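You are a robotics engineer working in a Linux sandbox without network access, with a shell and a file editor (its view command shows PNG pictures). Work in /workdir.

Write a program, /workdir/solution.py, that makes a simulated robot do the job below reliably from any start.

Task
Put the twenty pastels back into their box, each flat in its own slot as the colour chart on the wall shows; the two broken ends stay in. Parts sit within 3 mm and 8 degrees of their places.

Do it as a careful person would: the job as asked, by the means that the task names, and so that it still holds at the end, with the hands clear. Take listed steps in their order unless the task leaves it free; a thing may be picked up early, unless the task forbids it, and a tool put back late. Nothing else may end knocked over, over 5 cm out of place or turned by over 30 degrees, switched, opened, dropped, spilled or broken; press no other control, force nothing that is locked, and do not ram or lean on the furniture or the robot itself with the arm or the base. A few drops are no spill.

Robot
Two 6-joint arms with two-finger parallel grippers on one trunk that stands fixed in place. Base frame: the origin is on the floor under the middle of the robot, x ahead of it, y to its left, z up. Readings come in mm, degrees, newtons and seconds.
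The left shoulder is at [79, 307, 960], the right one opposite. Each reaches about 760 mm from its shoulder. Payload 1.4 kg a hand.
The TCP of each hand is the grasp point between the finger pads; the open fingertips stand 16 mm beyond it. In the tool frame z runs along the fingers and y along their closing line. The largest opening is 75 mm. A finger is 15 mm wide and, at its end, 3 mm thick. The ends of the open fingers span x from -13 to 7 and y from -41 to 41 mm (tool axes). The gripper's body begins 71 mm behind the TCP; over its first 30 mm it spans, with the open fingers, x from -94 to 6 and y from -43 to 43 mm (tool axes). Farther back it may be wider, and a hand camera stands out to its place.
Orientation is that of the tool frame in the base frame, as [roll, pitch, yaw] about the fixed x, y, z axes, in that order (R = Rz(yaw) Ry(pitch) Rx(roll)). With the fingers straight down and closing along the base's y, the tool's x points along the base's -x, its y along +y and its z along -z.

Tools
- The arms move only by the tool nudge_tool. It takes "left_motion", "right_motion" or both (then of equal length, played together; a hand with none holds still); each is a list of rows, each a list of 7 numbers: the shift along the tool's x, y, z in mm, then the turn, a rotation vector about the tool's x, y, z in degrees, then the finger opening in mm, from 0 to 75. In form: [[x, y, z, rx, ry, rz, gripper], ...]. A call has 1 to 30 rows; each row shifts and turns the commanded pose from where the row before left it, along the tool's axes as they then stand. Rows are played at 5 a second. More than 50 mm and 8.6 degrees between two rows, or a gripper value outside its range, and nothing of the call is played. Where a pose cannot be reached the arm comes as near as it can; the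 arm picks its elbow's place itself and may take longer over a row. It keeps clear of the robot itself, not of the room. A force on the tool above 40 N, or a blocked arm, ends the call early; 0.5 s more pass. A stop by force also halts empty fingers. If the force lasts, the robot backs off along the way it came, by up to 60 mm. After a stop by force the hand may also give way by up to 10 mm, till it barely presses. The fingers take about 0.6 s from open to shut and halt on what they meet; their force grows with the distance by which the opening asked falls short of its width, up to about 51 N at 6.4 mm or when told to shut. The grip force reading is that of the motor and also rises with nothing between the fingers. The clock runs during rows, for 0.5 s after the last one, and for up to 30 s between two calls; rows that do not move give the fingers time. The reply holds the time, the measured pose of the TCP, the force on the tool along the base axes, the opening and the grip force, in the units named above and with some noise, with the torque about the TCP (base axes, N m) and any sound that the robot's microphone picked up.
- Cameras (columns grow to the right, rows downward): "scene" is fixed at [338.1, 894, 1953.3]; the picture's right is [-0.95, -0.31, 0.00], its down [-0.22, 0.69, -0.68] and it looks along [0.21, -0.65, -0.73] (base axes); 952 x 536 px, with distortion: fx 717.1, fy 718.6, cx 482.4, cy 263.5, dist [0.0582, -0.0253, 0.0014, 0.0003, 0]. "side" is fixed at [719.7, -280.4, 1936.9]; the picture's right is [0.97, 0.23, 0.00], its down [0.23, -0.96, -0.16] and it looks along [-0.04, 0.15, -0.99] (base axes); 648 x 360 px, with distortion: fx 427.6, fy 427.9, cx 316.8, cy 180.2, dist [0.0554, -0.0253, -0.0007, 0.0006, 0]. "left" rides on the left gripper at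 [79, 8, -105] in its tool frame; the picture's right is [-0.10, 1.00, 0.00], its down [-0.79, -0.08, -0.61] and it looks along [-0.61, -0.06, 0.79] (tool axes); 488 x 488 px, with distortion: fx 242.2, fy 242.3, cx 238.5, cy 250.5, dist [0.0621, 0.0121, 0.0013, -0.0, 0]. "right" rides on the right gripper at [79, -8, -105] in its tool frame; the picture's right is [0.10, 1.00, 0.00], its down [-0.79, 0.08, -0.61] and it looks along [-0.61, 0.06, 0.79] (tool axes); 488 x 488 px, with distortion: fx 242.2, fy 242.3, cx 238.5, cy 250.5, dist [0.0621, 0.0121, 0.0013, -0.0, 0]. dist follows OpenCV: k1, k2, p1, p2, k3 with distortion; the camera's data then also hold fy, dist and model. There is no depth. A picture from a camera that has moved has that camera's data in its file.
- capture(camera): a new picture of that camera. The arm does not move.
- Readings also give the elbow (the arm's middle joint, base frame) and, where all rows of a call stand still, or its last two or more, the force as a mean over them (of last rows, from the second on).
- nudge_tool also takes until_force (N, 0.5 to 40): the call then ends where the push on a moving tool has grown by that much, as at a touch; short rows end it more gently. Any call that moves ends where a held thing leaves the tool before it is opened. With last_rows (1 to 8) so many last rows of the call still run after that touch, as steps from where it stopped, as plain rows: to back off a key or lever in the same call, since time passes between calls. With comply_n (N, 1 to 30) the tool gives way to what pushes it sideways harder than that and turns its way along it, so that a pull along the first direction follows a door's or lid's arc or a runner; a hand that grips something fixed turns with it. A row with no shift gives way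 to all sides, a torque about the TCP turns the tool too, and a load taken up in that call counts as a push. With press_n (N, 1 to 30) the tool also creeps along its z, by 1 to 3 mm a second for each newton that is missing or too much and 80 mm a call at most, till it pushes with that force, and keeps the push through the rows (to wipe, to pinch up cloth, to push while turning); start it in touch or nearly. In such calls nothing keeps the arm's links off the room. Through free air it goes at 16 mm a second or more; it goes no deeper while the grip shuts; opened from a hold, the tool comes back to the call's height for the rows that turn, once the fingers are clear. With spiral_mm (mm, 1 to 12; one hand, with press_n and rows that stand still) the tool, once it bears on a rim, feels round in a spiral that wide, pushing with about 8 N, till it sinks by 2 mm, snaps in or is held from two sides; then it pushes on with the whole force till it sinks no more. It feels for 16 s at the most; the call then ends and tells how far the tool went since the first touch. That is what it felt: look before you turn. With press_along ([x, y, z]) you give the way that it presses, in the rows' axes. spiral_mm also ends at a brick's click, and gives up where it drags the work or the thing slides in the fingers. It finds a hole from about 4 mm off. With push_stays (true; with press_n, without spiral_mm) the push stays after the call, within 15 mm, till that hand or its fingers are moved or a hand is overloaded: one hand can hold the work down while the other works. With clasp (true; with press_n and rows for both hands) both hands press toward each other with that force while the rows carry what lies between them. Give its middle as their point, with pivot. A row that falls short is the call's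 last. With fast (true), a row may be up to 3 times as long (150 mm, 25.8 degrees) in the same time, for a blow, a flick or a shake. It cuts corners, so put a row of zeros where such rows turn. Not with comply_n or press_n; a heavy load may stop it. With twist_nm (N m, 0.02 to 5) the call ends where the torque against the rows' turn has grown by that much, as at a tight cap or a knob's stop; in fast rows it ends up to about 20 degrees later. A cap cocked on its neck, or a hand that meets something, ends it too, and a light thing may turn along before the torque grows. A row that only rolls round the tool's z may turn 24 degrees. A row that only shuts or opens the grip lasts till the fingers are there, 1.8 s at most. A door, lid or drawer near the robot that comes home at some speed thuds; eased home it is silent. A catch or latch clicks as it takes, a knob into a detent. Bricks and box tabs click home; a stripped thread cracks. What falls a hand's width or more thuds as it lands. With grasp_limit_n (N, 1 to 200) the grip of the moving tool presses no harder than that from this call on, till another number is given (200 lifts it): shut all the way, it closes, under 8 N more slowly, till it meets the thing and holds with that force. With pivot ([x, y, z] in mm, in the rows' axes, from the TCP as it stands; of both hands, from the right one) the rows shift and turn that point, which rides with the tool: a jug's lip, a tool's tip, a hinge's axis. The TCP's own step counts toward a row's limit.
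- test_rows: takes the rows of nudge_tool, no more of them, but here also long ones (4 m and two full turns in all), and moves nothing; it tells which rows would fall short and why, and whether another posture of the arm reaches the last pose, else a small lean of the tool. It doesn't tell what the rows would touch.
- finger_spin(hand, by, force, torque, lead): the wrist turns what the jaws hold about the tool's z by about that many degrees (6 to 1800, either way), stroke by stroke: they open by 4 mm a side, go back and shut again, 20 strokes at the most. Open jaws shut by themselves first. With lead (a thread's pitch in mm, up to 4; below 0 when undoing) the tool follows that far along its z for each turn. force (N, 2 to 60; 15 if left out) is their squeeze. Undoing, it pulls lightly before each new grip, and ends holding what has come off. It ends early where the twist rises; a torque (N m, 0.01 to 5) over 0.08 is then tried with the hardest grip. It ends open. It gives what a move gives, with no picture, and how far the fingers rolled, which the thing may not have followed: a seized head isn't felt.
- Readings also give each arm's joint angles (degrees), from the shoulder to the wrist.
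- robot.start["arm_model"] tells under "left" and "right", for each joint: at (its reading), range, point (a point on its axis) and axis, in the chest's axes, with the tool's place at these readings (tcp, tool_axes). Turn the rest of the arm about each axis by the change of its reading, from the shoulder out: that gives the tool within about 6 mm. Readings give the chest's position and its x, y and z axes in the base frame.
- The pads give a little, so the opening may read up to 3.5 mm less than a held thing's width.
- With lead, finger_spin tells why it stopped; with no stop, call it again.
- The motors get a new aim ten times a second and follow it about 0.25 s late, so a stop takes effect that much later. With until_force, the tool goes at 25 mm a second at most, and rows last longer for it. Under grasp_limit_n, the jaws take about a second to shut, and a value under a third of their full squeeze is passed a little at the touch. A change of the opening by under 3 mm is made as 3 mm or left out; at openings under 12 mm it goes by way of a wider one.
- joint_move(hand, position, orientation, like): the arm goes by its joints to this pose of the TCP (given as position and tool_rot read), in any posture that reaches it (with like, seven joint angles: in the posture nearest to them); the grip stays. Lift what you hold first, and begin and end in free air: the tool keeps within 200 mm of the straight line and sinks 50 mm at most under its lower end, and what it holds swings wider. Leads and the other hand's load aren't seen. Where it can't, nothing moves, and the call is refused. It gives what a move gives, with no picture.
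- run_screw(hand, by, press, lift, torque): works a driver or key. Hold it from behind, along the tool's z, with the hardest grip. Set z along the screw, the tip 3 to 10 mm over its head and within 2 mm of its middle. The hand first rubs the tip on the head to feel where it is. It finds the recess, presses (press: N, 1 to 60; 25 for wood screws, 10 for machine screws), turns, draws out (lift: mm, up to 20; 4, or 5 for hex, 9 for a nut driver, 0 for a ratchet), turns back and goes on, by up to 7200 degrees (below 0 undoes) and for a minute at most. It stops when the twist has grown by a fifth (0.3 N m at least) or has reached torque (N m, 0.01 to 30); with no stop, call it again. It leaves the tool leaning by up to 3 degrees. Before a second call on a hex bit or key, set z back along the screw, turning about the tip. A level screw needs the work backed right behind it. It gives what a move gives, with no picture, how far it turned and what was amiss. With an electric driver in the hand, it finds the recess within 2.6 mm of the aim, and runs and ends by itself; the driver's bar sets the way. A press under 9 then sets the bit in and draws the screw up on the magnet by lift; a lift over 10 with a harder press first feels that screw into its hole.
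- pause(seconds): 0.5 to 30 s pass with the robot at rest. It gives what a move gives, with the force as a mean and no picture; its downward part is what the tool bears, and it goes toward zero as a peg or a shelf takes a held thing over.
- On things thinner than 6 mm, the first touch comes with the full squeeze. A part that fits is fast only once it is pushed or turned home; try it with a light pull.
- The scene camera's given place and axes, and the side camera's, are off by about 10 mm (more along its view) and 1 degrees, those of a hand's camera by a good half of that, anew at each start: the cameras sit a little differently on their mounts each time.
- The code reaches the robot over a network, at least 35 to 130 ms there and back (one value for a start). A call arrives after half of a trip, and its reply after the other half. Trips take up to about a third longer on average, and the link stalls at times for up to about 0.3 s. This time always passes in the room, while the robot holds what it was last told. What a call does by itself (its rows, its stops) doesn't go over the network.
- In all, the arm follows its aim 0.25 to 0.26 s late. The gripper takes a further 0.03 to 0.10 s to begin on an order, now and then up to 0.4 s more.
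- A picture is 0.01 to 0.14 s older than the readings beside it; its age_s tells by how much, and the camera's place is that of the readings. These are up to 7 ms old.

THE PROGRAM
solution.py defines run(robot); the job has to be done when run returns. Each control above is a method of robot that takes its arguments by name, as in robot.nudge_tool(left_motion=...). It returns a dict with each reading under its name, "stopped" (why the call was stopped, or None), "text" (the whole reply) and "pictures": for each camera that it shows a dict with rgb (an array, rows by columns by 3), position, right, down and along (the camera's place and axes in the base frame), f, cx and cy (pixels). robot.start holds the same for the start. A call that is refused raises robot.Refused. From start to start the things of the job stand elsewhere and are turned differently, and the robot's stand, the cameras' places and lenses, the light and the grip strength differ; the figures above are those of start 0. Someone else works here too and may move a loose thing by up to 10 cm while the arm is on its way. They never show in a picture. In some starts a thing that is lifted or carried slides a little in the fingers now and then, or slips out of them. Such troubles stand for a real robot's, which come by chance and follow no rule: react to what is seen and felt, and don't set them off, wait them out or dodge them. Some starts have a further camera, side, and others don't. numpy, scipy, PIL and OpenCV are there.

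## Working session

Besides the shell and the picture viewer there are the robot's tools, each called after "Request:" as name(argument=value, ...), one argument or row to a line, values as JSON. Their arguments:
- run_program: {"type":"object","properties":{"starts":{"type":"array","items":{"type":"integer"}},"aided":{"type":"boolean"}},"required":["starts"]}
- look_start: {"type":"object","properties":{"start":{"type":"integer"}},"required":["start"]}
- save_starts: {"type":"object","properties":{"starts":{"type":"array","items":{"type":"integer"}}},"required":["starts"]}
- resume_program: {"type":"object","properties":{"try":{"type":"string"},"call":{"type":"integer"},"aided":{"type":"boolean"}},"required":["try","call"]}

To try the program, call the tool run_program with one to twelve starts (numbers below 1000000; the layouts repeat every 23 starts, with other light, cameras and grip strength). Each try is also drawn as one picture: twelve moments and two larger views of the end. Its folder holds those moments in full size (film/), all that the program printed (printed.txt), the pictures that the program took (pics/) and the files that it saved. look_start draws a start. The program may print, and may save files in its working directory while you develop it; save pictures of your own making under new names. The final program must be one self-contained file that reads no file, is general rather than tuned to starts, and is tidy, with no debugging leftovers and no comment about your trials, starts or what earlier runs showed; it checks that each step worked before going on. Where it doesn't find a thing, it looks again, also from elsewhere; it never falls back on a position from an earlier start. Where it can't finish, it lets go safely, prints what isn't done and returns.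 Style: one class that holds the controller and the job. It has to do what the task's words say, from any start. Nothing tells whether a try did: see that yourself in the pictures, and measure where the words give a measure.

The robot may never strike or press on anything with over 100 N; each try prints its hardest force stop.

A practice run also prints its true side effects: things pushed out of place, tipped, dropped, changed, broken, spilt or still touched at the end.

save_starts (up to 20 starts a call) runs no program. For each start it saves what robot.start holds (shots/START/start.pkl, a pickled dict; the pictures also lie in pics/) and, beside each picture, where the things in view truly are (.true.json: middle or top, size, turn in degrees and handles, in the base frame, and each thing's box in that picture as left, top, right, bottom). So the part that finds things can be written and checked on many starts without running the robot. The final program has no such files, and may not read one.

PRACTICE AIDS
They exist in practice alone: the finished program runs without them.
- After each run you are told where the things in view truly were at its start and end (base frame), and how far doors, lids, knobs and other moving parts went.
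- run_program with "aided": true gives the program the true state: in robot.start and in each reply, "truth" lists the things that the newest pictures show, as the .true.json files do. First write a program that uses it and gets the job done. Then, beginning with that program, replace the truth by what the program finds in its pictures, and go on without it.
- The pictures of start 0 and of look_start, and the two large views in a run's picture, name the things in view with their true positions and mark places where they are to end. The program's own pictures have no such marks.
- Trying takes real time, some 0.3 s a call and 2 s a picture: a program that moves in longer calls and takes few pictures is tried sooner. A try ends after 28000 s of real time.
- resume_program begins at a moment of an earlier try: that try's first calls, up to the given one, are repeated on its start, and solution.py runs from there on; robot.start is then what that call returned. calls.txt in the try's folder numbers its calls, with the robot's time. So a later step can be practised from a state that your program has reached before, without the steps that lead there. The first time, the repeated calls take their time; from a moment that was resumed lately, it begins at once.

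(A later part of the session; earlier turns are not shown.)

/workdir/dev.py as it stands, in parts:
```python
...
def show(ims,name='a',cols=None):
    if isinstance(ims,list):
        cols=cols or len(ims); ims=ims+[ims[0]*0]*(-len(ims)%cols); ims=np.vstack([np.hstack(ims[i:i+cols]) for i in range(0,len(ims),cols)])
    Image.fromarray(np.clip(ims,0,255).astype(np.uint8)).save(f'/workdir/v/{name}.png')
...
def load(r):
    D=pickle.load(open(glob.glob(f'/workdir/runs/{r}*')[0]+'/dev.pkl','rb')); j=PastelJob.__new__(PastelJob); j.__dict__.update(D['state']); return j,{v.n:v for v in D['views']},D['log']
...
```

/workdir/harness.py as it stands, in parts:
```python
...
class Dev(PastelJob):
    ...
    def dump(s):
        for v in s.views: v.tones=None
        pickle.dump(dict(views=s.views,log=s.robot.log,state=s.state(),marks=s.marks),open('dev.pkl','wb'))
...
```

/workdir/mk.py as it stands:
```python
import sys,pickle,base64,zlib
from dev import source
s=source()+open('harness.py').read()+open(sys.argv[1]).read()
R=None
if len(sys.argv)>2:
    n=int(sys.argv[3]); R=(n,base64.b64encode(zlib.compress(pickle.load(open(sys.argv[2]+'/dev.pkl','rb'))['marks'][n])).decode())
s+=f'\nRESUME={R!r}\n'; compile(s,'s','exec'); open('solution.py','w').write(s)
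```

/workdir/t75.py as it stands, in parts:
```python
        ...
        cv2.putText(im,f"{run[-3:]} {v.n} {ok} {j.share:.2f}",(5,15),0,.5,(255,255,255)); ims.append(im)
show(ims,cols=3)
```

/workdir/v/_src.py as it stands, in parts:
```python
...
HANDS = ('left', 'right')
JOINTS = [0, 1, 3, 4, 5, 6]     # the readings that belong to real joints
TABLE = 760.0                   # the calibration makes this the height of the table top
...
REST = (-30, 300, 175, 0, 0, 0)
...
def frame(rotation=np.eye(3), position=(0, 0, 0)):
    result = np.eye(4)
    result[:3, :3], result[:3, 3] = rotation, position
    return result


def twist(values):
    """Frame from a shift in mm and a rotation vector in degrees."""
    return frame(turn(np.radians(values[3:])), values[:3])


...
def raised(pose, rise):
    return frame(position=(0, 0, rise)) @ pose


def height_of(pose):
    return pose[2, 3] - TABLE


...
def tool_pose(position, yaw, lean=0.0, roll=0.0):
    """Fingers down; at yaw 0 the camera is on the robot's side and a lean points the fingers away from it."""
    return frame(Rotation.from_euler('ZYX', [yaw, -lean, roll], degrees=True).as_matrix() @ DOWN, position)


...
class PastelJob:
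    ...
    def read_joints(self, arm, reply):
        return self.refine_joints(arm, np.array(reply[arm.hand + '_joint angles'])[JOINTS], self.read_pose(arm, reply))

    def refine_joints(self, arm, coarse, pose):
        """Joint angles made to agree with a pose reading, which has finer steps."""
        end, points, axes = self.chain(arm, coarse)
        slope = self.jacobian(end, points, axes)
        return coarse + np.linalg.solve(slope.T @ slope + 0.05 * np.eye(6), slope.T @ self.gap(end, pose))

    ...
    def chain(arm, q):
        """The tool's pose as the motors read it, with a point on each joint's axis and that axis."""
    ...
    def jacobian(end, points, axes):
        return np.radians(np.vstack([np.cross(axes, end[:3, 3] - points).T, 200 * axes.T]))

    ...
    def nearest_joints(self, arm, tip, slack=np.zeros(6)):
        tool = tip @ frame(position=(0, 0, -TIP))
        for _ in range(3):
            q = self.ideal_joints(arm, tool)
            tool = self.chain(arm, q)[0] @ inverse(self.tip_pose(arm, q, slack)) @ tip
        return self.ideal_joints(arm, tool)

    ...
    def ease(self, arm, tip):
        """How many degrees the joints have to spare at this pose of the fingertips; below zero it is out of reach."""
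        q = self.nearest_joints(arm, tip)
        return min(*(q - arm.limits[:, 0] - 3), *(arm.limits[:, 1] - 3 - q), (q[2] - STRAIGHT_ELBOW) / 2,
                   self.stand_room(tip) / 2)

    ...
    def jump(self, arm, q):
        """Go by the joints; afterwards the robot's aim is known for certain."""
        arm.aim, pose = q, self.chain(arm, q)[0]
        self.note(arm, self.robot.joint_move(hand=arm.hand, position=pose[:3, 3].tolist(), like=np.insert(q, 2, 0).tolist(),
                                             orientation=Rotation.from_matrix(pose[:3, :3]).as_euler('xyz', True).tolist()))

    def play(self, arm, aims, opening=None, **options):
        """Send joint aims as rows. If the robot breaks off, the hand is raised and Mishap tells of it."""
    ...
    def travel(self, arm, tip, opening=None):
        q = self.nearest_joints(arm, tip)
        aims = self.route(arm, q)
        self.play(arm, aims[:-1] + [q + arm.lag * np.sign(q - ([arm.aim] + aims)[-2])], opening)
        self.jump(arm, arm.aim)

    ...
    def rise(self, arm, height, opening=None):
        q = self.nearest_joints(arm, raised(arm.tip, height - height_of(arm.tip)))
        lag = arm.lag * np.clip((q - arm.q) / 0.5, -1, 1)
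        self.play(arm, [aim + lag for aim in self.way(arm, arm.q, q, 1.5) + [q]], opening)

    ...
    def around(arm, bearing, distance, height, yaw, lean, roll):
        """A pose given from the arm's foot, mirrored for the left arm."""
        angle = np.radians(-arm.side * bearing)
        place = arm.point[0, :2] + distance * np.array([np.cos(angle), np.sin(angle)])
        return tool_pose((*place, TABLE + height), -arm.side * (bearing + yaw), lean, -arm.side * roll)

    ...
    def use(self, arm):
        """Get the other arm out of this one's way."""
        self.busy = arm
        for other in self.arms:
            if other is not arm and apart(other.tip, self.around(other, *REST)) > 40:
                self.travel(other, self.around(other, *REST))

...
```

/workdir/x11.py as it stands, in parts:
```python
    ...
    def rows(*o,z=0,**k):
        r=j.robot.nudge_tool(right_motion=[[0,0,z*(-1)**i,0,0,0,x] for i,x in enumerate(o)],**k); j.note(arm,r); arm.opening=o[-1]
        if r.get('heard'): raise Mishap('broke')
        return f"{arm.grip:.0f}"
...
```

```bash
cd /workdir && cat > t121.py <<'E'
from dev import *
import re
r,name=sys.argv[1],sys.argv[2]; which=int(sys.argv[3])
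j,V,L=load(r); txt=open(glob.glob('runs/'+r+'*')[0]+'/printed.txt').read()
blk=[b for b in txt.split('INSERT ')[1:] if b.startswith(name+' ')][which]; print(blk.split('\n')[0])
ns=[int(n) for n in re.findall(r'\[(\d+) \d+s\]    dip off',blk)]; offs=re.findall(r' dip off (\[.*?\])',blk); reads=re.findall(r' read off (\[.*?\])',blk)
LL={n:(name,k,rep) for n,name,k,rep in L}
arm=V[ns[0]].arm; arm=next(a for a in j.arms if a.hand==arm.hand)
# integrate aims
aim=None; A={}
for n,name,k,rep in L:
    if name=='joint_move' and k['hand']==arm.hand: aim=frame(Rotation.from_euler('xyz',k['orientation'],True).as_matrix(),k['position'])
    elif name=='nudge_tool' and arm.hand+'_motion' in k:
        for row in k[arm.hand+'_motion']: aim=aim@twist(np.array(row[:6]))
    if aim is not None and arm.hand+'_position' in rep:
        q=j.read_joints(arm,rep); qa=q
        for _ in range(4): qa=j.refine_joints(arm,qa,aim)
        A[n]=(q,qa)
print('q',V[ns[0]].q)
for n,o,rd in zip(ns,offs,reads):
    q0,a0=A[n-2]; q,a=A[n-1]
    print(n,'move',q-q0,'aim-q',a-q,rd,o)
E
python3 t121.py 043_start134 yellow 0; python3 t121.py 043_start130 yellow 1; python3 t121.py 043_start129 yellow 0
```

```text
yellow right 0 -13
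q [ 19.48  65.62  43.43  72.27  98.21 103.97]
yellow left 0 -13
q [ 26.02  63.72  48.78  62.00  77.42 -61.75]
yellow left 22 -13
q [ 27.24  64.72  47.24  46.72  62.81 -57.69]Traceback (most recent call last):
  File "/workdir/t121.py", line 21, in <module>
    q0,a0=A[n-2]; q,a=A[n-1]
          ~^^^^^
KeyError: 1133
Traceback (most recent call last):
  File "/workdir/t121.py", line 21, in <module>
    q0,a0=A[n-2]; q,a=A[n-1]
          ~^^^^^
KeyError: 1546
Traceback (most recent call last):
  File "/workdir/t121.py", line 21, in <module>
    q0,a0=A[n-2]; q,a=A[n-1]
          ~^^^^^
KeyError: 673
```

```bash
cd /workdir && sed -i 's/q0,a0=A\[n-2\]; q,a=A\[n-1\]/ks=sorted(k for k in A if k<n); q0,a0=A[ks[-2]]; q,a=A[ks[-1]]/' t121.py && python3 t121.py 043_start134 yellow 0; python3 t121.py 043_start130 yellow 1; python3 t121.py 043_start129 yellow 0
```

```text
yellow right 0 -13
q [ 19.48  65.62  43.43  72.27  98.21 103.97]
1135 move [ -0.06  -0.01   1.77  -2.93  -0.54  -0.13] aim-q [  0.42   1.02   1.25  -0.92   0.81   0.64] [1.99 0.62 -0.75] [3.59 0.69 0.38]
1138 move [  0.43   0.24   4.88  -3.98   0.34   0.29] aim-q [  0.32   0.42   0.87  -0.58   0.65   0.38] [-1.09 -0.03 -7.75] [-1.69 -0.35 -7.55]
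1141 move [  0.30   1.36   0.45  -1.96   0.13   0.18] aim-q [  0.23   0.44   1.58  -2.04   0.68   0.41] [-3.57 0.32 -4.39] [-3.42 -0.27 -3.90]
1144 move [  0.05   0.11   3.23  -4.40   0.05  -0.30] aim-q [  0.45   1.04   0.73  -1.06   0.66   0.69] [-0.07 -1.13 -2.96] [-0.77 -0.72 -2.94]
1147 move [  0.30   0.30   1.39  -3.33   0.19   0.25] aim-q [  0.41   1.60   0.36  -0.54   0.60   0.59] [2.54 -0.08 0.37] [2.55 -0.26 0.85]
1150 move [  0.39   0.62   1.06  -2.25  -0.17  -0.09] aim-q [  0.42   1.27   1.19  -0.98   0.87   0.73] [2.52 1.10 1.21] [2.41 0.77 1.31]
1153 move [  0.33   0.46   4.20  -3.69   0.17   0.17] aim-q [  0.42   1.03  -0.36  -0.03   0.83   0.60] [-0.46 -0.03 -7.39] [-1.97 -0.92 -7.34]
1156 move [  0.35   0.70   1.87  -3.70   0.28   0.18] aim-q [  0.38   1.30   0.53  -0.69   0.69   0.59] [0.89 0.42 -1.55] [2.14 0.48 -1.16]
1159 move [  0.18   0.29   3.43  -3.87  -0.06  -0.24] aim-q [  0.52   0.86   0.30  -0.58   0.81   0.91] [-1.60 -1.29 -6.23] [-2.18 -1.56 -6.31]
1162 move [  0.46   1.34   0.06  -2.19   0.28   0.44] aim-q [  0.32   0.88   0.50  -1.27   0.58   0.63] [-3.23 -0.35 -5.33] [-2.83 -0.61 -4.91]
1165 move [  0.25   0.39   2.59  -4.39   0.03   0.04] aim-q [  0.36   0.99   0.23  -0.62   0.68   0.60] [-0.66 0.37 -5.53] [-1.40 0.25 -5.43]
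1168 move [  0.31   0.66   0.74  -2.71   0.11  -0.08] aim-q [  0.33   1.25   0.47  -0.85   0.75   0.73] [0.40 1.15 -2.22] [0.59 1.14 -1.76]
yellow left 0 -13
q [ 26.02  63.72  48.78  62.00  77.42 -61.75]
1548 move [  0.01  -0.18   5.80  -5.30  -0.38  -0.26] aim-q [  0.40   1.11   0.18  -0.50   0.69   0.56] [-1.28 1.00 -6.68] [-2.25 1.85 -7.08]
1551 move [  0.38   1.65  -0.29  -2.25   0.23   0.46] aim-q [  0.27   1.18   0.55  -1.22   0.49   0.24] [-1.98 0.10 -4.39] [-2.82 0.59 -3.90]
1554 move [ -0.01   0.94   0.31  -2.93  -0.01   0.04] aim-q [  0.41   1.16   1.03  -1.08   0.59   0.32] [2.25 -0.71 -2.61] [1.24 -0.05 -2.81]
1557 move [  0.11   0.84   0.82  -2.61  -0.17  -0.08] aim-q [  0.62   0.90   1.90  -1.61   0.92   0.63] [3.35 -0.55 -1.14] [4.05 -0.78 -1.67]
1560 move [  0.43  -0.77   5.02  -4.61  -0.05   0.88] aim-q [  0.39   1.08   0.91  -1.29   0.60   0.42] [-0.59 0.22 -3.80] [-1.72 1.27 -3.67]
1563 move [  0.24   0.79   1.36  -3.16   0.09   0.25] aim-q [  0.45   1.46   0.47  -1.33   0.56   0.29] [-0.88 1.16 -2.38] [-1.76 1.94 -2.63]
1566 move [  0.30   1.33   0.29  -3.18  -0.06  -0.07] aim-q [  0.49   1.51   0.62  -0.91   0.72   0.57] [2.31 -1.07 -1.43] [1.26 -0.72 -1.64]
1569 move [  0.26   1.16   0.98  -2.19   0.02   0.27] aim-q [  0.43   1.27   0.58  -1.53   0.62   0.31] [-1.69 0.93 -3.51] [-3.06 1.87 -3.77]
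1572 move [  0.25   1.68  -0.21  -2.38   0.04   0.14] aim-q [  0.45   1.15   0.51  -1.61   0.68   0.27] [-2.14 0.87 -4.78] [-3.21 2.04 -4.72]
1575 move [  0.29   1.87  -0.49  -2.07  -0.07  -0.07] aim-q [  0.44   1.14   0.40  -1.90   0.76   0.42] [-3.23 0.97 -5.28] [-4.25 1.45 -5.70]
1578 move [  0.19   1.24  -0.21  -3.77   0.24  -0.03] aim-q [  0.37   1.24   1.08  -0.98   0.56   0.55] [4.43 -3.64 -1.68] [3.83 -3.09 -1.49]
1581 move [  0.12   0.29   1.65  -2.90  -0.17  -0.07] aim-q [  0.32   1.44   0.71  -0.78   0.75   0.65] [3.08 -3.86 -1.69] [2.18 -3.13 -1.66]
1584 move [  0.11   0.59   1.38  -2.45   0.15   0.12] aim-q [  0.32   1.03   1.23  -1.30   0.61   0.58] [1.75 -2.28 -2.86] [1.03 -1.61 -2.90]
1587 move [  0.24   0.13   2.15  -3.24   0.29   0.05] aim-q [  0.33   1.23   1.11  -1.20   0.45   0.57] [2.14 -1.49 -1.63] [2.80 -1.65 -1.65]
yellow left 22 -13
q [ 27.24  64.72  47.24  46.72  62.81 -57.69]
675 move [  0.21   1.33   2.10  -3.07   0.01  -0.43] aim-q [  0.31   1.61   0.25  -0.38   0.59   0.47] [0.51 -1.11 -1.14] [0.89 -3.02 -0.77]
678 move [ -0.11   0.31   3.20  -3.17   0.00   0.66] aim-q [  0.57   1.17   0.44  -0.99   0.62   0.05] [-1.56 3.74 -4.72] [-1.54 3.08 -4.64]
681 move [  0.49   1.13   0.91  -2.81   0.03  -0.38] aim-q [  0.44   1.33   0.40  -1.08   0.74   0.51] [-1.39 1.35 -3.48] [-0.73 0.02 -2.95]
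684 move [  0.20   0.76   1.93  -3.28   0.05  -0.21] aim-q [  0.46   1.06   1.51  -1.60   0.69   0.88] [1.75 0.39 -0.69] [2.03 -1.39 -0.19]
687 move [  0.16   0.20   3.73  -4.16  -0.42   0.53] aim-q [  0.53   0.81   1.07  -1.27   1.18   0.56] [-1.02 0.90 -4.69] [-3.20 2.37 -4.07]
690 move [  0.50   2.04  -2.00  -1.42   0.66  -0.45] aim-q [  0.42   1.46  -0.73  -0.87   0.47   0.57] [2.56 -0.11 0.07] [2.61 -1.40 0.20]
693 move [ -0.01   0.84   2.52  -1.89  -0.27   0.12] aim-q [  0.71   0.94   1.07  -2.37   0.73   0.49] [-3.10 5.69 -4.54] [-3.28 5.34 -4.08]
696 move [  0.66   1.01   1.64  -4.07   0.04   0.07] aim-q [  0.39   1.35   0.27  -1.23   0.70   0.46] [-2.28 1.28 -4.04] [-2.11 -0.79 -3.87]
699 move [  0.05   0.59   2.38  -3.91  -0.12  -0.08] aim-q [  0.48   1.52   0.06  -0.73   0.87   0.54] [0.09 0.98 -3.07] [1.01 0.03 -2.22]
702 move [  0.34   0.45   2.25  -3.21   0.12  -0.14] aim-q [  0.46   1.61   0.07  -0.76   0.75   0.70] [0.25 0.97 -2.21] [0.93 -0.74 -2.13]
705 move [  0.29   0.73   2.45  -3.02   0.17   0.16] aim-q [  0.41   1.25   0.48  -1.17   0.58   0.58] [-0.95 1.73 -3.94] [-0.88 0.84 -3.66]
708 move [  0.22   0.66   2.81  -4.08  -0.02   0.24] aim-q [  0.42   1.60   0.04  -0.55   0.59   0.49] [0.68 0.59 -2.43] [1.25 -0.83 -2.03]
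711 move [  0.29   0.47   2.39  -3.34   0.02   0.06] aim-q [  0.41   1.34   0.29  -0.77   0.64   0.55] [-0.25 1.01 -3.74] [-0.09 -0.68 -3.45]
```

```bash
cd /workdir && cat > t122.py <<'E'
from dev import *
import re
out=[]
for r in ['043_start129','043_start130','043_start134','043_start135','043_start136']:
    j,V,L=load(r); txt=open(glob.glob('runs/'+r+'*')[0]+'/printed.txt').read()
    dips=set(int(n) for n in re.findall(r'\[(\d+) \d+s\]    read off',txt)); picks=set(int(n) for n in re.findall(r'\[(\d+) \d+s\] settle',txt))
    for arm in j.arms:
        aim=None; qprev=None; since=0
        for i,(n,name,k,rep) in enumerate(L):
            path=[]
            if name=='joint_move' and k['hand']==arm.hand: aim=frame(Rotation.from_euler('xyz',k['orientation'],True).as_matrix(),k['position']); since=0
            elif name=='nudge_tool' and arm.hand+'_motion' in k:
                path=[aim]; since+=1
                for row in k[arm.hand+'_motion']: aim=aim@twist(np.array(row[:6])); path.append(aim)
            else: continue
            q=j.read_joints(arm,rep)
            if 10<=len(path)<=13 and (n in dips or n in picks or i+1<len(L) and L[i+1][1]=='capture'):
                Q=[]
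                for p in path:
                    qa=q
                    for _ in range(5): qa=j.refine_joints(arm,qa,p)
                    Q.append(qa)
                out.append(dict(r=r,n=n,hand=arm.hand,kind='dip' if n in dips else 'pick' if n in picks else 'hover',q0=qprev,q=q,Q=np.array(Q),since=since,force=rep[arm.hand+'_wrist_force']))
            qprev=q
    del V
pickle.dump(out,open('settles.pkl','wb'))
E
python3 t122.py; python3 - <<'E'
import pickle,numpy as np
np.set_printoptions(suppress=True,linewidth=200,precision=2)
S=pickle.load(open('/workdir/settles.pkl','rb'))
for kind in('hover','dip'):
  for lo,hi in((28,50),(50,65),(65,80),(80,100),(100,160)):
    s=[x for x in S if x['kind']==kind and lo<=x['q'][2]<hi]
    if len(s)<5: continue
    way=np.array([np.sign(x['Q'][-1]-x['Q'][3]) for x in s]); R=np.array([x['Q'][-1]-x['q'] for x in s]); E=R-way*np.median(R*way,0)
    c=np.corrcoef(E[:,1:4].T); print(kind,lo,hi,len(s),'way',way.mean(0)[1:4],'lag',np.median(R*way,0),'sd',E.std(0),'corr',c[0,1].round(2),c[1,2].round(2),c[0,2].round(2))
E
```

```text
hover 28 50 97 way [ 0.79  0.9  -0.9 ] lag [0.31 1.23 0.6  0.8  0.56 0.46] sd [0.09 0.45 0.7  0.48 0.14 0.11] corr -0.4 -0.88 0.46
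hover 50 65 72 way [ 0.89  1.   -0.97] lag [0.3  1.3  0.79 0.78 0.6  0.44] sd [0.09 0.26 0.46 0.37 0.16 0.14] corr -0.51 -0.92 0.43
hover 65 80 59 way [ 0.93  1.   -1.  ] lag [0.31 1.23 0.87 0.91 0.62 0.47] sd [0.08 0.2  0.35 0.31 0.15 0.13] corr -0.69 -0.88 0.54
hover 80 100 85 way [ 1.  1. -1.] lag [0.34 1.14 0.87 0.87 0.64 0.48] sd [0.08 0.15 0.25 0.28 0.13 0.11] corr -0.78 -0.9 0.7
hover 100 160 55 way [ 1.  1. -1.] lag [0.35 0.94 0.88 0.94 0.69 0.45] sd [0.09 0.16 0.24 0.26 0.15 0.13] corr -0.61 -0.89 0.51
dip 28 50 141 way [ 0.89  0.93 -0.99] lag [0.32 1.25 0.75 1.08 0.62 0.47] sd [0.1  0.36 0.69 0.59 0.23 0.15] corr -0.76 -0.8 0.59
dip 50 65 72 way [ 1.  1. -1.] lag [0.31 1.4  0.77 1.   0.55 0.48] sd [0.08 0.24 0.49 0.48 0.12 0.13] corr -0.65 -0.91 0.55
dip 65 80 41 way [ 1.  1. -1.] lag [0.34 1.27 0.81 0.99 0.64 0.51] sd [0.1  0.19 0.32 0.31 0.12 0.12] corr -0.88 -0.81 0.66
dip 80 100 63 way [ 1.  1. -1.] lag [0.34 1.28 0.78 0.97 0.63 0.49] sd [0.1  0.2  0.31 0.35 0.13 0.15] corr -0.77 -0.78 0.44
dip 100 160 45 way [ 1.  1. -1.] lag [0.38 1.19 0.81 1.27 0.64 0.48] sd [0.09 0.21 0.25 0.43 0.11 0.16] corr -0.41 -0.8 0.06
```

```bash
cd /workdir && cat > t123.py <<'E'
from dev import *
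S=pickle.load(open('/workdir/settles.pkl','rb')); j,V,L=load('043_start134'); del V
A={a.hand:a for a in j.arms}; rows=[]
lag=np.array([.32,1.2,.85,.88,.62,.47])
def rad(arm,q):
    e,p,a=j.chain(arm,q); return np.array([np.hypot(*(p[3]-p[0])[:2]),p[3][2]])
for x in S:
    arm=A[x['hand']]; Q=x['Q']; way=np.sign(Q[-1]-Q[3])
    if tuple(way[1:4])!=(1,1,-1): continue
    qe=Q[-1]-way*lag
    x['e']=rad(arm,x['q'])-rad(arm,qe); x['pitch']=(x['q']-qe)[1:4].sum(); x['d']=np.array([rad(arm,q) for q in Q]); x['d']-=x['d'][-1]; x['start']=rad(arm,x['q0'])-rad(arm,qe); rows.append(x)
for lo,hi in((28,52),(52,75),(75,160)):
    s=[x for x in rows if lo<=x['q'][2]<hi and x['kind']!='pick']; e=np.array([x['e'] for x in s])
    print(lo,hi,len(s),'mean',e.mean(0),'sd',e.std(0),'pitch sd',np.std([x['pitch'] for x in s]).round(2))
    F={'since':[x['since'] for x in s],'r0':[x['d'][0,0] for x in s],'r2':[x['d'][2,0] for x in s],'r3':[x['d'][3,0] for x in s],'r6':[x['d'][-4,0] for x in s],'z0':[x['d'][0,1] for x in s],'z3':[x['d'][3,1] for x in s],'start':[x['start'][0] for x in s],'mv2':[(x['Q'][-1]-x['Q'][3])[2] for x in s],'mv1':[(x['Q'][-1]-x['Q'][3])[1] for x in s]}
    print('  ',{k:round(float(np.corrcoef(v,e[:,0])[0,1]),2) for k,v in F.items()})
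    P=[(a['e'][0],b['e'][0]) for a,b in zip(s,s[1:]) if a['r']==b['r'] and 0<b['n']-a['n']<=3 and b['since']>a['since']]; print('   auto',len(P),np.corrcoef(np.array(P).T)[0,1].round(2))
    for k in(1,2,3,5,7): print('   since',k,np.std([x['e'][0] for x in s if x['since']==k]).round(2),np.mean([x['e'][0] for x in s if x['since']==k]).round(2),end='')
    print()
E
python3 t123.py 2>&1 | grep -v Warn
```

```text
  ret = _var(a, axis=axis, dtype=dtype, out=out, ddof=ddof,
  arrmean = um.true_divide(arrmean, div, out=arrmean,
  ret = ret.dtype.type(ret / rcount)
  return _methods._mean(a, axis=axis, dtype=dtype,
  ret = ret.dtype.type(ret / rcount)
28 52 242 mean [ -0.11  -0.23] sd [  0.67   2.99] pitch sd 0.46
   {'since': 0.04, 'r0': 0.02, 'r2': -0.14, 'r3': 0.04, 'r6': 0.07, 'z0': 0.05, 'z3': 0.07, 'start': 0.25, 'mv2': 0.19, 'mv1': -0.29}
   auto 128 0.34
   since 1 0.6 -0.06   since 2 0.68 -0.41   since 3 nan nan   since 5 0.0 -0.94   since 7 0.23 -1.48
52 75 172 mean [ -0.21   0.83] sd [  0.70   1.21] pitch sd 0.23
   {'since': 0.06, 'r0': 0.01, 'r2': 0.15, 'r3': 0.24, 'r6': 0.21, 'z0': 0.25, 'z3': -0.28, 'start': 0.18, 'mv2': -0.0, 'mv1': -0.23}
   auto 70 0.03
   since 1 0.65 -0.12   since 2 0.6 -0.71   since 3 0.34 -0.28   since 5 0.39 0.83   since 7 0.64 -0.33
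75 160 282 mean [  0.01  -0.32] sd [  0.82   1.02] pitch sd 0.28
   {'since': 0.06, 'r0': 0.03, 'r2': -0.0, 'r3': 0.2, 'r6': 0.2, 'z0': 0.01, 'z3': -0.28, 'start': 0.29, 'mv2': 0.2, 'mv1': -0.17}
   auto 119 0.36
   since 1 0.73 0.18   since 2 0.81 -0.42   since 3 nan nan   since 5 nan nan   since 7 nan nan
```

```bash
cd /workdir && cat >> t123.py <<'E'
print('----')
rs=lambda v:(np.subtract(*np.percentile(v,[84,16],axis=0))/2)
for kind in('hover','dip'):
  for lo,hi in((28,42),(42,52),(52,75),(75,160)):
    s=[x for x in rows if lo<=x['q'][2]<hi and x['kind']==kind]; e=np.array([[*x['e'],x['pitch']] for x in s])
    T=np.array([(j.chain(A[x['hand']],x['q'])[0]@[0,0,16,1]-j.chain(A[x['hand']],x['Q'][-1]-np.sign(x['Q'][-1]-x['Q'][3])*lag)[0]@[0,0,16,1])[[0,2]] for x in s])
    print(kind,lo,hi,len(s),'wrist r,z,pitch med',np.median(e,0),'sd',rs(e),'tip',np.median(T,0),rs(T))
s=[x for x in rows if x['q'][2]<52 and x['kind']=='hover']
for x in s[:40:2]: print(x['r'][-3:],x['n'],x['since'],'q2 %.0f'%x['q'][2],'mv',(x['Q'][-1]-x['Q'][3])[1:4],'res',(x['Q'][-1]-x['q'])[1:4],x['e'],'%.2f'%x['pitch'])
E
python3 t123.py 2>/dev/null | sed -n '/----/,$p'
```

```text
----
hover 28 42 36 wrist r,z,pitch med [  0.24  -2.08   0.34] sd [  0.65   4.71   0.50] tip [ -1.12  -2.65] [  1.38   5.35]
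hover 42 52 62 wrist r,z,pitch med [ -0.14   0.88  -0.09] sd [  0.57   1.95   0.25] tip [ -0.07   0.88] [  1.00   2.11]
hover 52 75 89 wrist r,z,pitch med [ -0.11   0.72  -0.11] sd [  0.63   0.77   0.21] tip [  0.18   0.76] [  0.75   0.91]
hover 75 160 160 wrist r,z,pitch med [  0.18  -0.47   0.13] sd [  0.75   0.96   0.22] tip [ -0.32  -0.52] [  0.67   1.00]
dip 28 42 34 wrist r,z,pitch med [  0.17   1.66   0.15] sd [  0.80   1.48   0.49] tip [ -0.70   1.76] [  1.95   1.61]
dip 42 52 110 wrist r,z,pitch med [ -0.17   0.29   0.11] sd [  0.57   1.82   0.38] tip [ -0.46   0.29] [  1.28   1.84]
dip 52 75 83 wrist r,z,pitch med [ -0.23   1.17  -0.01] sd [  0.75   1.24   0.26] tip [ -0.19   1.14] [  0.71   1.18]
dip 75 160 122 wrist r,z,pitch med [ -0.20   0.04   0.22] sd [  0.82   0.98   0.31] tip [ -1.08   0.07] [  1.18   1.01]
129 651 1 q2 40 mv [  1.00   3.99  -4.42] res [  0.71  -0.18  -0.06] [  0.82  -8.78] 0.71
129 672 1 q2 45 mv [  1.29   2.73  -3.92] res [  1.37   0.75  -0.93] [ -0.33   1.04] -0.03
129 727 9 q2 36 mv [  1.01   4.90  -5.10] res [  0.97  -0.35  -1.06] [  0.26  -7.27] 1.61
129 905 1 q2 48 mv [  1.00   3.17  -4.08] res [  1.70   0.06  -0.33] [ -1.24   0.77] -0.26
129 1086 1 q2 45 mv [  1.00   2.99  -4.19] res [  1.21   0.94  -1.12] [  0.02   0.53] 0.13
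129 1111 9 q2 39 mv [  1.00   3.81  -4.33] res [  0.82   0.21  -0.53] [  0.56  -6.08] 0.67
129 1132 1 q2 44 mv [  1.00   3.21  -4.32] res [  0.87   1.87  -1.50] [  0.85   1.73] -0.07
129 224 1 q2 44 mv [  1.00   3.72  -3.66] res [  1.65  -0.07  -0.14] [ -1.03  -0.22] -0.26
129 479 1 q2 36 mv [  1.01   6.52  -4.69] res [  1.01   1.26  -1.16] [  0.34   0.13] 0.06
129 534 9 q2 49 mv [  1.00   2.36  -3.58] res [  1.23   1.10  -1.04] [  0.07   1.33] -0.11
129 551 24 q2 51 mv [  1.07   2.28  -3.38] res [  1.25   0.57  -0.64] [ -0.24  -0.84] -0.00
129 986 1 q2 32 mv [  1.03   5.08  -5.00] res [  1.06   0.61  -1.22] [  0.22  -2.34] 0.73
129 1033 9 q2 47 mv [  1.58   1.36  -2.91] res [  1.28   1.15  -1.25] [ -0.01   1.99] -0.00
129 1053 27 q2 47 mv [  1.00   2.22  -3.58] res [  1.34   1.07  -1.34] [ -0.15   2.17] 0.10
129 1294 1 q2 47 mv [  1.00   3.12  -3.92] res [  1.50   0.65  -0.64] [ -0.62   1.64] -0.34
129 1364 1 q2 50 mv [  1.00   2.85  -4.01] res [  1.29   0.37  -0.61] [ -0.44  -1.36] 0.12
129 1465 1 q2 38 mv [  1.00   5.66  -3.97] res [  1.41   0.66  -0.93] [ -0.39   1.02] 0.02
129 1494 27 q2 36 mv [  1.01   5.65  -4.38] res [  1.32   0.95  -0.94] [ -0.21   1.47] -0.15
129 1554 9 q2 38 mv [  1.00   4.89  -4.11] res [  1.64   0.21  -0.63] [ -0.81   1.01] -0.05
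130 438 1 q2 40 mv [  1.00   4.43  -4.91] res [  1.08  -0.11  -0.37] [  0.07  -5.24] 0.57
```

```bash
cd /workdir && sed -i "s/force=rep\[arm.hand+'_wrist_force'\]/force=rep[arm.hand+'_wrist_force'],torque=rep[arm.hand+'_torque']/" t122.py && python3 t122.py && cat > t124.py <<'E'
from dev import *
S=pickle.load(open('/workdir/settles.pkl','rb')); j,V,L=load('043_start134'); del V
A={a.hand:a for a in j.arms}
import matplotlib; matplotlib.use('Agg'); import matplotlib.pyplot as plt
fig,ax=plt.subplots(2,3,figsize=(13,7))
for row,(lo,hi) in enumerate(((28,55),(70,160))):
  s=[x for x in S if lo<=x['q'][2]<hi and x['kind']=='hover']; R=[];T=[]
  for x in s:
    e,p,a=j.chain(A[x['hand']],x['q']); T.append(np.cross(a,e[:3,3]-p)@x['force']+1000*a@x['torque']); R.append(x['Q'][-1]-x['q'])
  R,T=np.array(R),np.array(T)
  for k in(1,2,3): ax[row,k-1].plot(R[:,k],T[:,k],'.'); ax[row,k-1].set_title(f'j{k} q2 {lo}-{hi}')
plt.tight_layout(); plt.savefig('v/a.png',dpi=80)
E
python3 t124.py
```

```text
Traceback (most recent call last):
  File "/workdir/t124.py", line 4, in <module>
    import matplotlib; matplotlib.use('Agg'); import matplotlib.pyplot as plt
    ^^^^^^^^^^^^^^^^^
ModuleNotFoundError: No module named 'matplotlib'
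```

View /workdir/v/a.png

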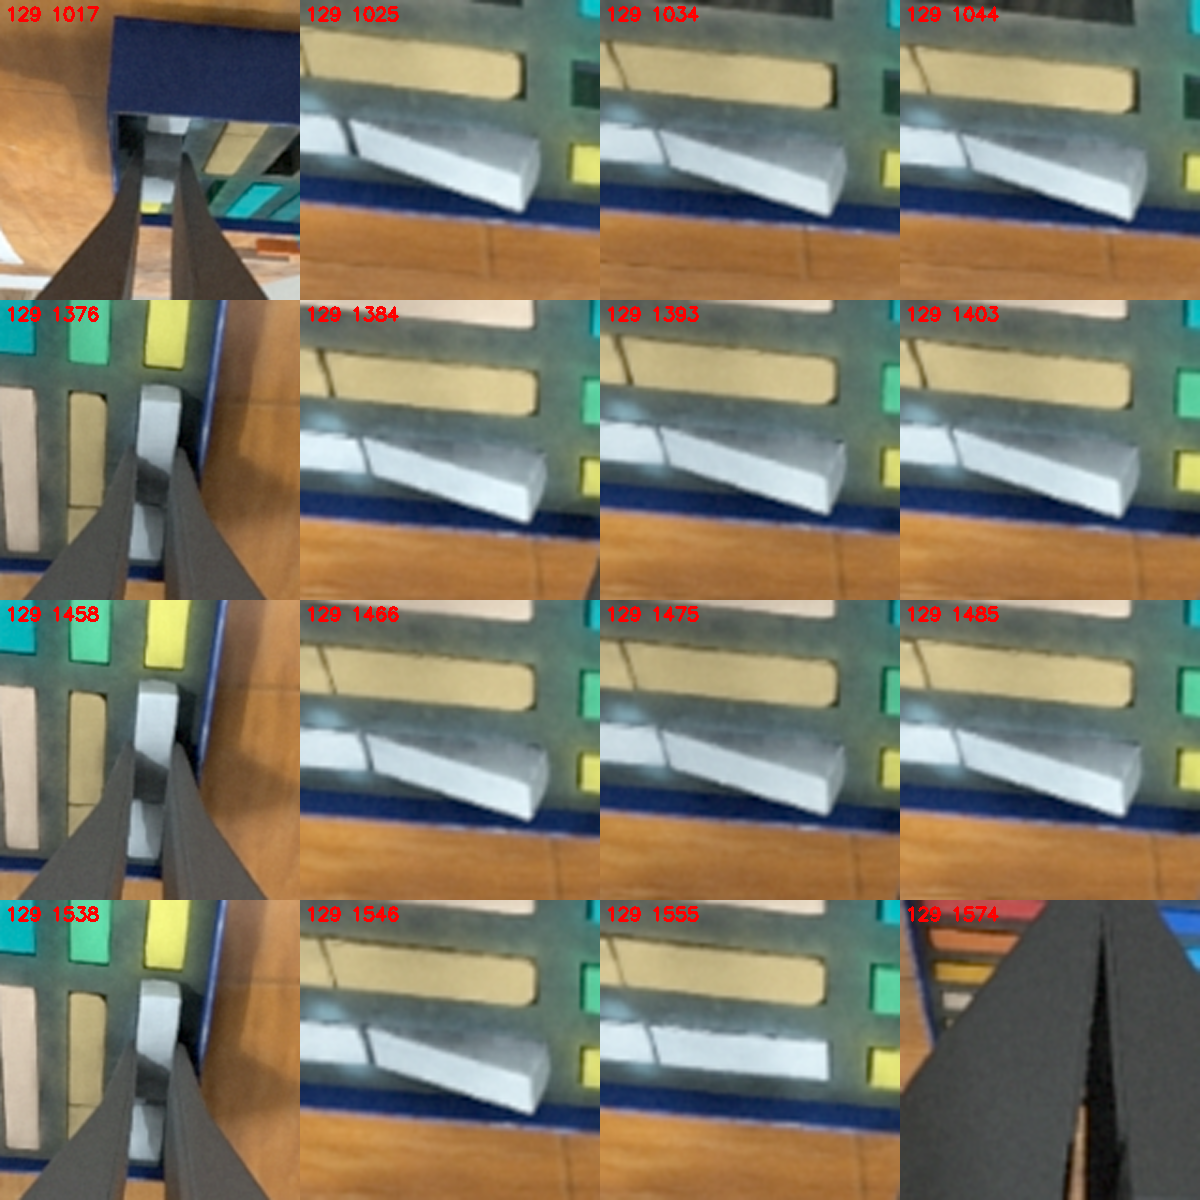

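```bash
cd /workdir && cat >> dev.py <<'E'

def scatter(x,y,title='',w=330,h=260,c=None):
    im=np.full((h,w,3),255,np.uint8); x,y=np.asarray(x,float),np.asarray(y,float); (x0,x1),(y0,y1)=np.percentile(x,[1,99]),np.percentile(y,[1,99])
    for k,(a,b) in enumerate(zip(x,y)): cv2.circle(im,(int(15+(a-x0)/(x1-x0)*(w-30)),int(h-15-(b-y0)/(y1-y0)*(h-45))),2,(0,0,200) if c is None or not c[k] else (220,0,0),-1)
    cv2.putText(im,f'{title} x[{x0:.1f},{x1:.1f}] y[{y0:.1f},{y1:.1f}]',(3,14),0,.42,(0,0,0),1); im[-1]=im[:,-1]=0; return im
E
python3 - <<'E'
import re
s=open('/workdir/t124.py').read()
s=s.replace("import matplotlib; matplotlib.use('Agg'); import matplotlib.pyplot as plt\nfig,ax=plt.subplots(2,3,figsize=(13,7))","ims=[]")
s=s.replace("ax[row,k-1].plot(R[:,k],T[:,k],'.'); ax[row,k-1].set_title(f'j{k} q2 {lo}-{hi}')","ims.append(scatter(R[:,k],T[:,k],f'j{k} {lo}-{hi}'))").replace("plt.tight_layout(); plt.savefig('v/a.png',dpi=80)","show(ims,cols=3)")
open('/workdir/t124.py','w').write(s)
E
python3 t124.py
```

```text
(no output)
```

View /workdir/v/a.png

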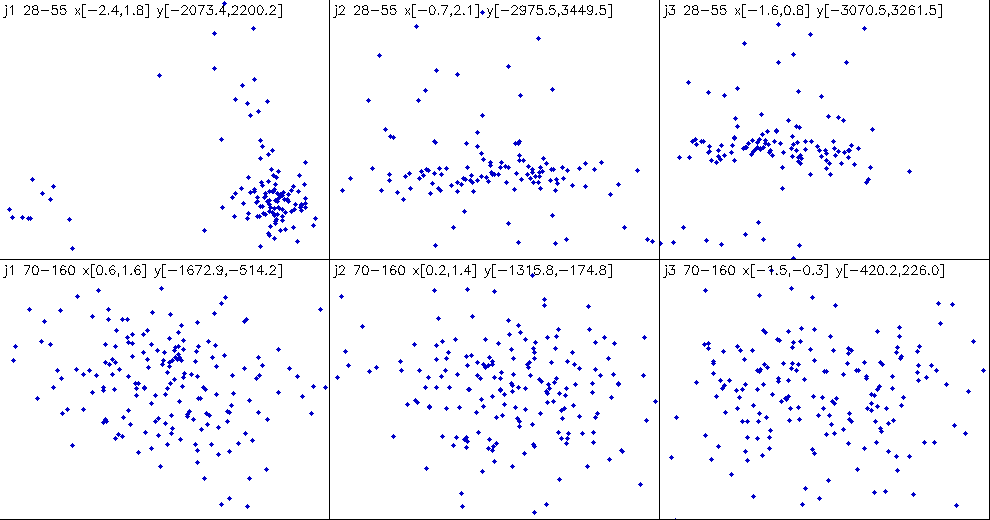

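```bash
cd /workdir && cat > t125.py <<'E'
from dev import *
j,V,L=load('043_start135'); del V
A={a.hand:a for a in j.arms}; run=[]; shown=0
for n,name,k,rep in L:
    h=next((h for h in HANDS if h+'_motion' in k),None)
    if h and np.abs(np.array(k[h+'_motion'])[:,:6]).max()==0:
        arm=A[h]; q=j.read_joints(arm,rep); e,p,a=j.chain(arm,q)
        run.append(np.r_[q,np.cross(a,e[:3,3]-p)@rep[h+'_wrist_force']+1000*a@rep[h+'_torque'],q-np.array(rep[h+'_joint angles'])[JOINTS]])
    else:
        if len(run)>8 and shown<8: R=np.array(run); print(n,len(R),'q2 %.0f'%R[0,2],'sd q',R[:,:6].std(0),'tau sd',R[:,6:12].std(0).round(),'q-raw',R[:,13:16].mean(0)); shown+=1
        run=[]
E
python3 t125.py; python3 - <<'E'
import pickle,glob
D=pickle.load(open('/workdir/runs/043_start134/dev.pkl','rb'))
for n,name,k,rep in D['log'][1130:1135]:
    if name=='nudge_tool': print({a:b for a,b in rep.items() if not a.startswith('left')}); print(k); break
E
```

```text
258 14 q2 94 sd q [  0.02   0.08   0.06   0.06   0.04   0.04] tau sd [258.00 269.00 369.00 223.00 107.00  49.00] q-raw [  0.03  -0.03  -0.02]
303 10 q2 82 sd q [  0.04   0.03   0.07   0.04   0.04   0.05] tau sd [231.00 231.00 439.00 312.00  87.00  36.00] q-raw [  0.05  -0.05   0.03]
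465 13 q2 116 sd q [  0.03   0.04   0.14   0.09   0.03   0.04] tau sd [157.00 170.00 354.00 200.00  92.00  33.00] q-raw [  0.06  -0.03  -0.03]
517 13 q2 88 sd q [  0.02   0.05   0.13   0.12   0.01   0.13] tau sd [196.00 357.00 714.00 468.00  84.00  34.00] q-raw [  0.05  -0.03  -0.02]
563 13 q2 95 sd q [  0.04   0.06   0.08   0.13   0.03   0.03] tau sd [165.00 209.00 317.00 209.00  67.00  41.00] q-raw [  0.07  -0.02  -0.05]
594 11 q2 73 sd q [  0.04   0.05   0.05   0.04   0.02   0.04] tau sd [171.00 270.00 449.00 312.00  63.00  18.00] q-raw [  0.05  -0.05  -0.01]
701 11 q2 102 sd q [  0.02   0.03   0.14   0.15   0.03   0.04] tau sd [173.00 192.00 299.00 170.00  81.00  39.00] q-raw [  0.05  -0.06  -0.00]
861 13 q2 81 sd q [  0.01   0.10   0.04   0.09   0.02   0.03] tau sd [188.00 326.00 357.00 207.00  64.00  29.00] q-raw [  0.09  -0.11  -0.01]
{'stopped': None, 'time_s': 1837.6, 'right_position': [537.1, -112.8, 808.0], 'right_tool_rot': [-179.7, 9.1, 95.7], 'right_wrist_force': [5.1, 1.5, 1.2], 'right_torque': [0.02, 0.08, 0.09], 'right_gripper_width': 9.7, 'right_gripper_force': 10.5, 'right_joint angles': [19.5, 65.7, 0.0, 41.6, 75.2, 98.7, 104.0], 'right_elbow': [306.1, -213.0, 1069.1], "right joints allow a turn about the tool's z of": [10.0, -20.0], 'chest position': [-0.1, -0.3, 960.0], 'chest axes': [[1.0, 0.0, 0.0], [0.0, 1.0, 0.0], [0.0, 0.0, 1.0]]}
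{'right_motion': [[-4.106, 3.8942, -25.4223, -2.0804, 2.7738, -0.6855, 8.329999999999998], [0.0, 0.0, 0.0, 0.0, 0.0, 0.0, 8.329999999999998], [3.9341, -4.1828, 22.0517, 1.6401, -1.6757, 0.0552, 8.329999999999998], [3.7786, -0.3849, 5.7164, -0.0966, -0.5121, -0.0096, 8.329999999999998], [3.7994, -0.5139, 5.6751, -0.1056, -0.511, -0.0098, 8.329999999999998], [0.9804, -0.145, 5.9878, 0.1, -0.0261, -0.017, 8.329999999999998], [0.9555, -0.242, 5.9902, 0.1, -0.0261, -0.017, 8.329999999999998], [0.9303, -0.3389, 5.9907, 0.1, -0.0261, -0.017, 8.329999999999998], [0.0, 0.0, 0.0, 0.0, 0.0, 0.0, 8.329999999999998]]}
```

```bash
cd /workdir && cat > t125.py <<'E'
from dev import *
D=[]
for r in('043_start135','043_start130'):
  j,V,L=load(r); del V
  A={a.hand:a for a in j.arms}; run=[]; shown=0
  for n,name,k,rep in L:
    h=next((h for h in HANDS if h+'_motion' in k),None)
    if h and np.abs(np.array(k[h+'_motion'])[:,:6]).max()==0:
        run.append(np.r_[rep[h+'_wrist_force'],rep[h+'_torque'],rep[h+'_position']])
    else:
        if len(run)>8:
            R=np.array(run); D.append(R)
            if shown<3: print(n,'fx',R[:,0],'\n   fz',R[:,2],'\n   ty',R[:,4],'\n   x',R[:,6]-R[0,6]); shown+=1
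        run=[]
for lag in(1,2,3,5,8): print(lag,np.sqrt(np.mean(np.concatenate([(R[lag:]-R[:-lag])**2 for R in D]),0)/2))
E
python3 t125.py
```

```text
258 fx [  0.20   0.50  -1.80  -0.90  -0.90  -1.30  -1.60  -2.00  -2.30  -1.10  -2.80  -2.30  -2.30  -1.70] 
   fz [  1.40   1.80   1.80   1.40   1.90   2.20   2.30   1.50   2.80   1.50   0.60   1.70   0.80   2.10] 
   ty [  0.09   0.02   0.00  -0.04   0.02   0.02   0.02   0.03   0.02   0.03   0.01   0.02   0.01   0.02] 
   x [  0.00  -0.20  -0.30  -0.20  -0.30  -0.40  -0.50  -0.60  -0.70  -0.70  -0.90  -0.90  -1.20  -1.30]
303 fx [  0.90   0.20   0.90   1.20   0.60   0.70   0.50  -2.20  -2.10  -2.20] 
   fz [  1.30   2.00   1.90   0.70   0.90   1.00   1.30   1.40   1.40   1.70] 
   ty [  0.08   0.04   0.09   0.10   0.06   0.05   0.05   0.04   0.01   0.02] 
   x [  0.00  -0.10  -0.20  -0.40  -0.40  -0.50  -0.60  -0.70  -0.80  -0.90]
465 fx [  0.80  -1.10  -1.10   1.20   0.60   0.90  -1.30  -0.80  -1.30  -1.00  -0.70   0.00  -0.80] 
   fz [  1.60   1.70   1.90   1.80   1.80   1.70   1.00   2.00   2.00   1.40   2.30   2.10   1.40] 
   ty [  0.09  -0.01  -0.03   0.07   0.07   0.05   0.06   0.05   0.04   0.02   0.02   0.02   0.04] 
   x [  0.00   0.00   0.10  -0.70  -0.90  -1.10  -1.20  -1.40  -1.50  -1.70  -1.80  -1.90  -2.00]
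96 fx [  0.80  -0.10  -0.20  -0.50  -0.50  -1.40   0.00   0.50  -1.50   0.20  -0.60  -0.30  -0.80] 
   fz [  2.10   2.30   1.10   1.00   1.60   1.60   1.20   2.10   0.50   1.70   2.00   1.80   2.10] 
   ty [  0.03   0.01   0.03   0.02   0.00  -0.01   0.04   0.01   0.03   0.03   0.07   0.02   0.02] 
   x [  0.00   0.60   0.50   0.30   0.20   0.00  -0.10  -0.10  -0.30  -0.40  -0.50  -0.70  -1.20]
128 fx [ -0.70   0.20  -1.20  -0.50  -1.80   0.60  -2.20   0.60  -2.60  -2.70   1.50   1.40   0.00  -0.90   1.40   1.00   2.00  -0.50] 
   fz [  2.10   2.80   1.60   2.20   1.50   1.20   1.40   1.10   1.90   1.70   1.90   2.40   1.40   1.70   2.00   1.30   0.60   1.40] 
   ty [  0.05   0.03   0.07   0.08   0.04   0.07   0.04   0.06  -0.01   0.02   0.09   0.05   0.06   0.01   0.04   0.07   0.04   0.05] 
   x [  0.00  -0.30  -0.30  -0.40  -0.60  -0.70  -1.00  -0.90  -1.40  -1.50  -1.30  -1.40  -1.60  -1.70  -1.20  -1.30  -1.30  -1.40]
159 fx [ -4.20  -3.80  -4.30  -4.30  -2.20  -2.30  -2.40  -2.80  -1.50  -2.40  -2.40  -2.50  -2.30  -2.50] 
   fz [  0.60   0.40   0.30   0.80   1.00   1.20   0.10   1.00   0.40   0.60   1.00   1.50   0.80   1.70] 
   ty [  0.07   0.07   0.06   0.06   0.10   0.08   0.06   0.08   0.07   0.07   0.09   0.05   0.05   0.04] 
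   x [  0.00   0.00   0.00   0.00   0.00   0.00   0.00   0.00  -0.10  -0.10  -0.10  -0.20  -0.20  -0.20]
1 [  1.06   0.62   0.51   0.02   0.02   0.02   0.14   0.14   0.22]
2 [  1.19   0.61   0.53   0.02   0.03   0.02   0.19   0.16   0.30]
3 [  1.22   0.64   0.52   0.02   0.03   0.02   0.25   0.18   0.39]
5 [  1.35   0.68   0.51   0.02   0.03   0.02   0.35   0.22   0.57]
8 [  1.52   0.74   0.58   0.02   0.03   0.02   0.49   0.29   0.84]
```

```bash
cd /workdir
cat > x20.py <<'E'

def experiment(j):
    arm=j.arms[0]; r=j.robot; h=arm.hand
    j.jump(arm,j.nearest_joints(arm,j.around(arm,*REST)))
    def variant(kind,tip):
        change=j.nearest_joints(arm,tip)-arm.q; short=np.abs(change)<1
        way=np.sign(np.where(short,0.05+np.array((0,0,-1))@j.jacobian(*j.chain(arm,arm.q))[:3],change))
        q=j.nearest_joints(arm,tip,-0.8*way); run=np.array([1,2,2,2,1,1]) if kind in 'FG' else 1
        if kind in 'FG': short=np.abs(change)<run
        start=np.where(short,q-way*run,arm.q); back=[start-way*arm.lag*short]*2
        n={'A':6,'B':6,'C':4,'D':2,'E':3,'F':6,'G':4}[kind]
        parts=np.minimum(np.linspace(0,1,n)[:,None]*(2.5,1,1,1,2.5,2.5),1); aims=list(start+parts*(q-start)+way*arm.lag)
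        if kind=='D': j.play(arm,back+aims[:1]); j.jump(arm,aims[-1])
        else: j.play(arm,back+aims+aims[-1:]*(kind=='A'))
    for x in (545,520,400):
        tip=tool_pose((x,30,TABLE+75),90,0); tip=min([tool_pose((x,30,TABLE+75),y,l) for y,l in((90,-10),(-90,10))],key=lambda t:-j.ease(arm,t))
        j.travel(arm,raised(tip,20)); print('x',x,'q',j.nearest_joints(arm,tip))
        if x==520:
            for name,f in (('pause',lambda:r.pause(seconds=.5)),('row1',lambda:r.nudge_tool(left_motion=[[0]*6+[75]])),('row20',lambda:r.nudge_tool(left_motion=[[0]*6+[75]]*20))):
                R=[f() for _ in range(12)]; print(name,np.std([a['left_wrist_force'] for a in R],0),np.array([a['left_wrist_force'][0] for a in R]),np.array([a['left_position'][2] for a in R])-R[0]['left_position'][2])
            R=[]
            for _ in range(12): j.jump(arm,arm.aim); R.append(r.last)
            print('jump',np.std([a['left_wrist_force'] for a in R],0),np.array([a['left_wrist_force'][0] for a in R]))
        for kind in 'ABCDEFG':
            E=[]; j.jump(arm,arm.aim)
            for k in range(14):
                j.rise(arm,height_of(tip)+20); variant(kind,tip); E.append(arm.tip[:3,3]-tip[:3,3])
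            E=np.array(E); print('  ',kind,'mean',E.mean(0),'sd',E.std(0))
E
python3 mk.py x20.py
```

```text
(no output)
```

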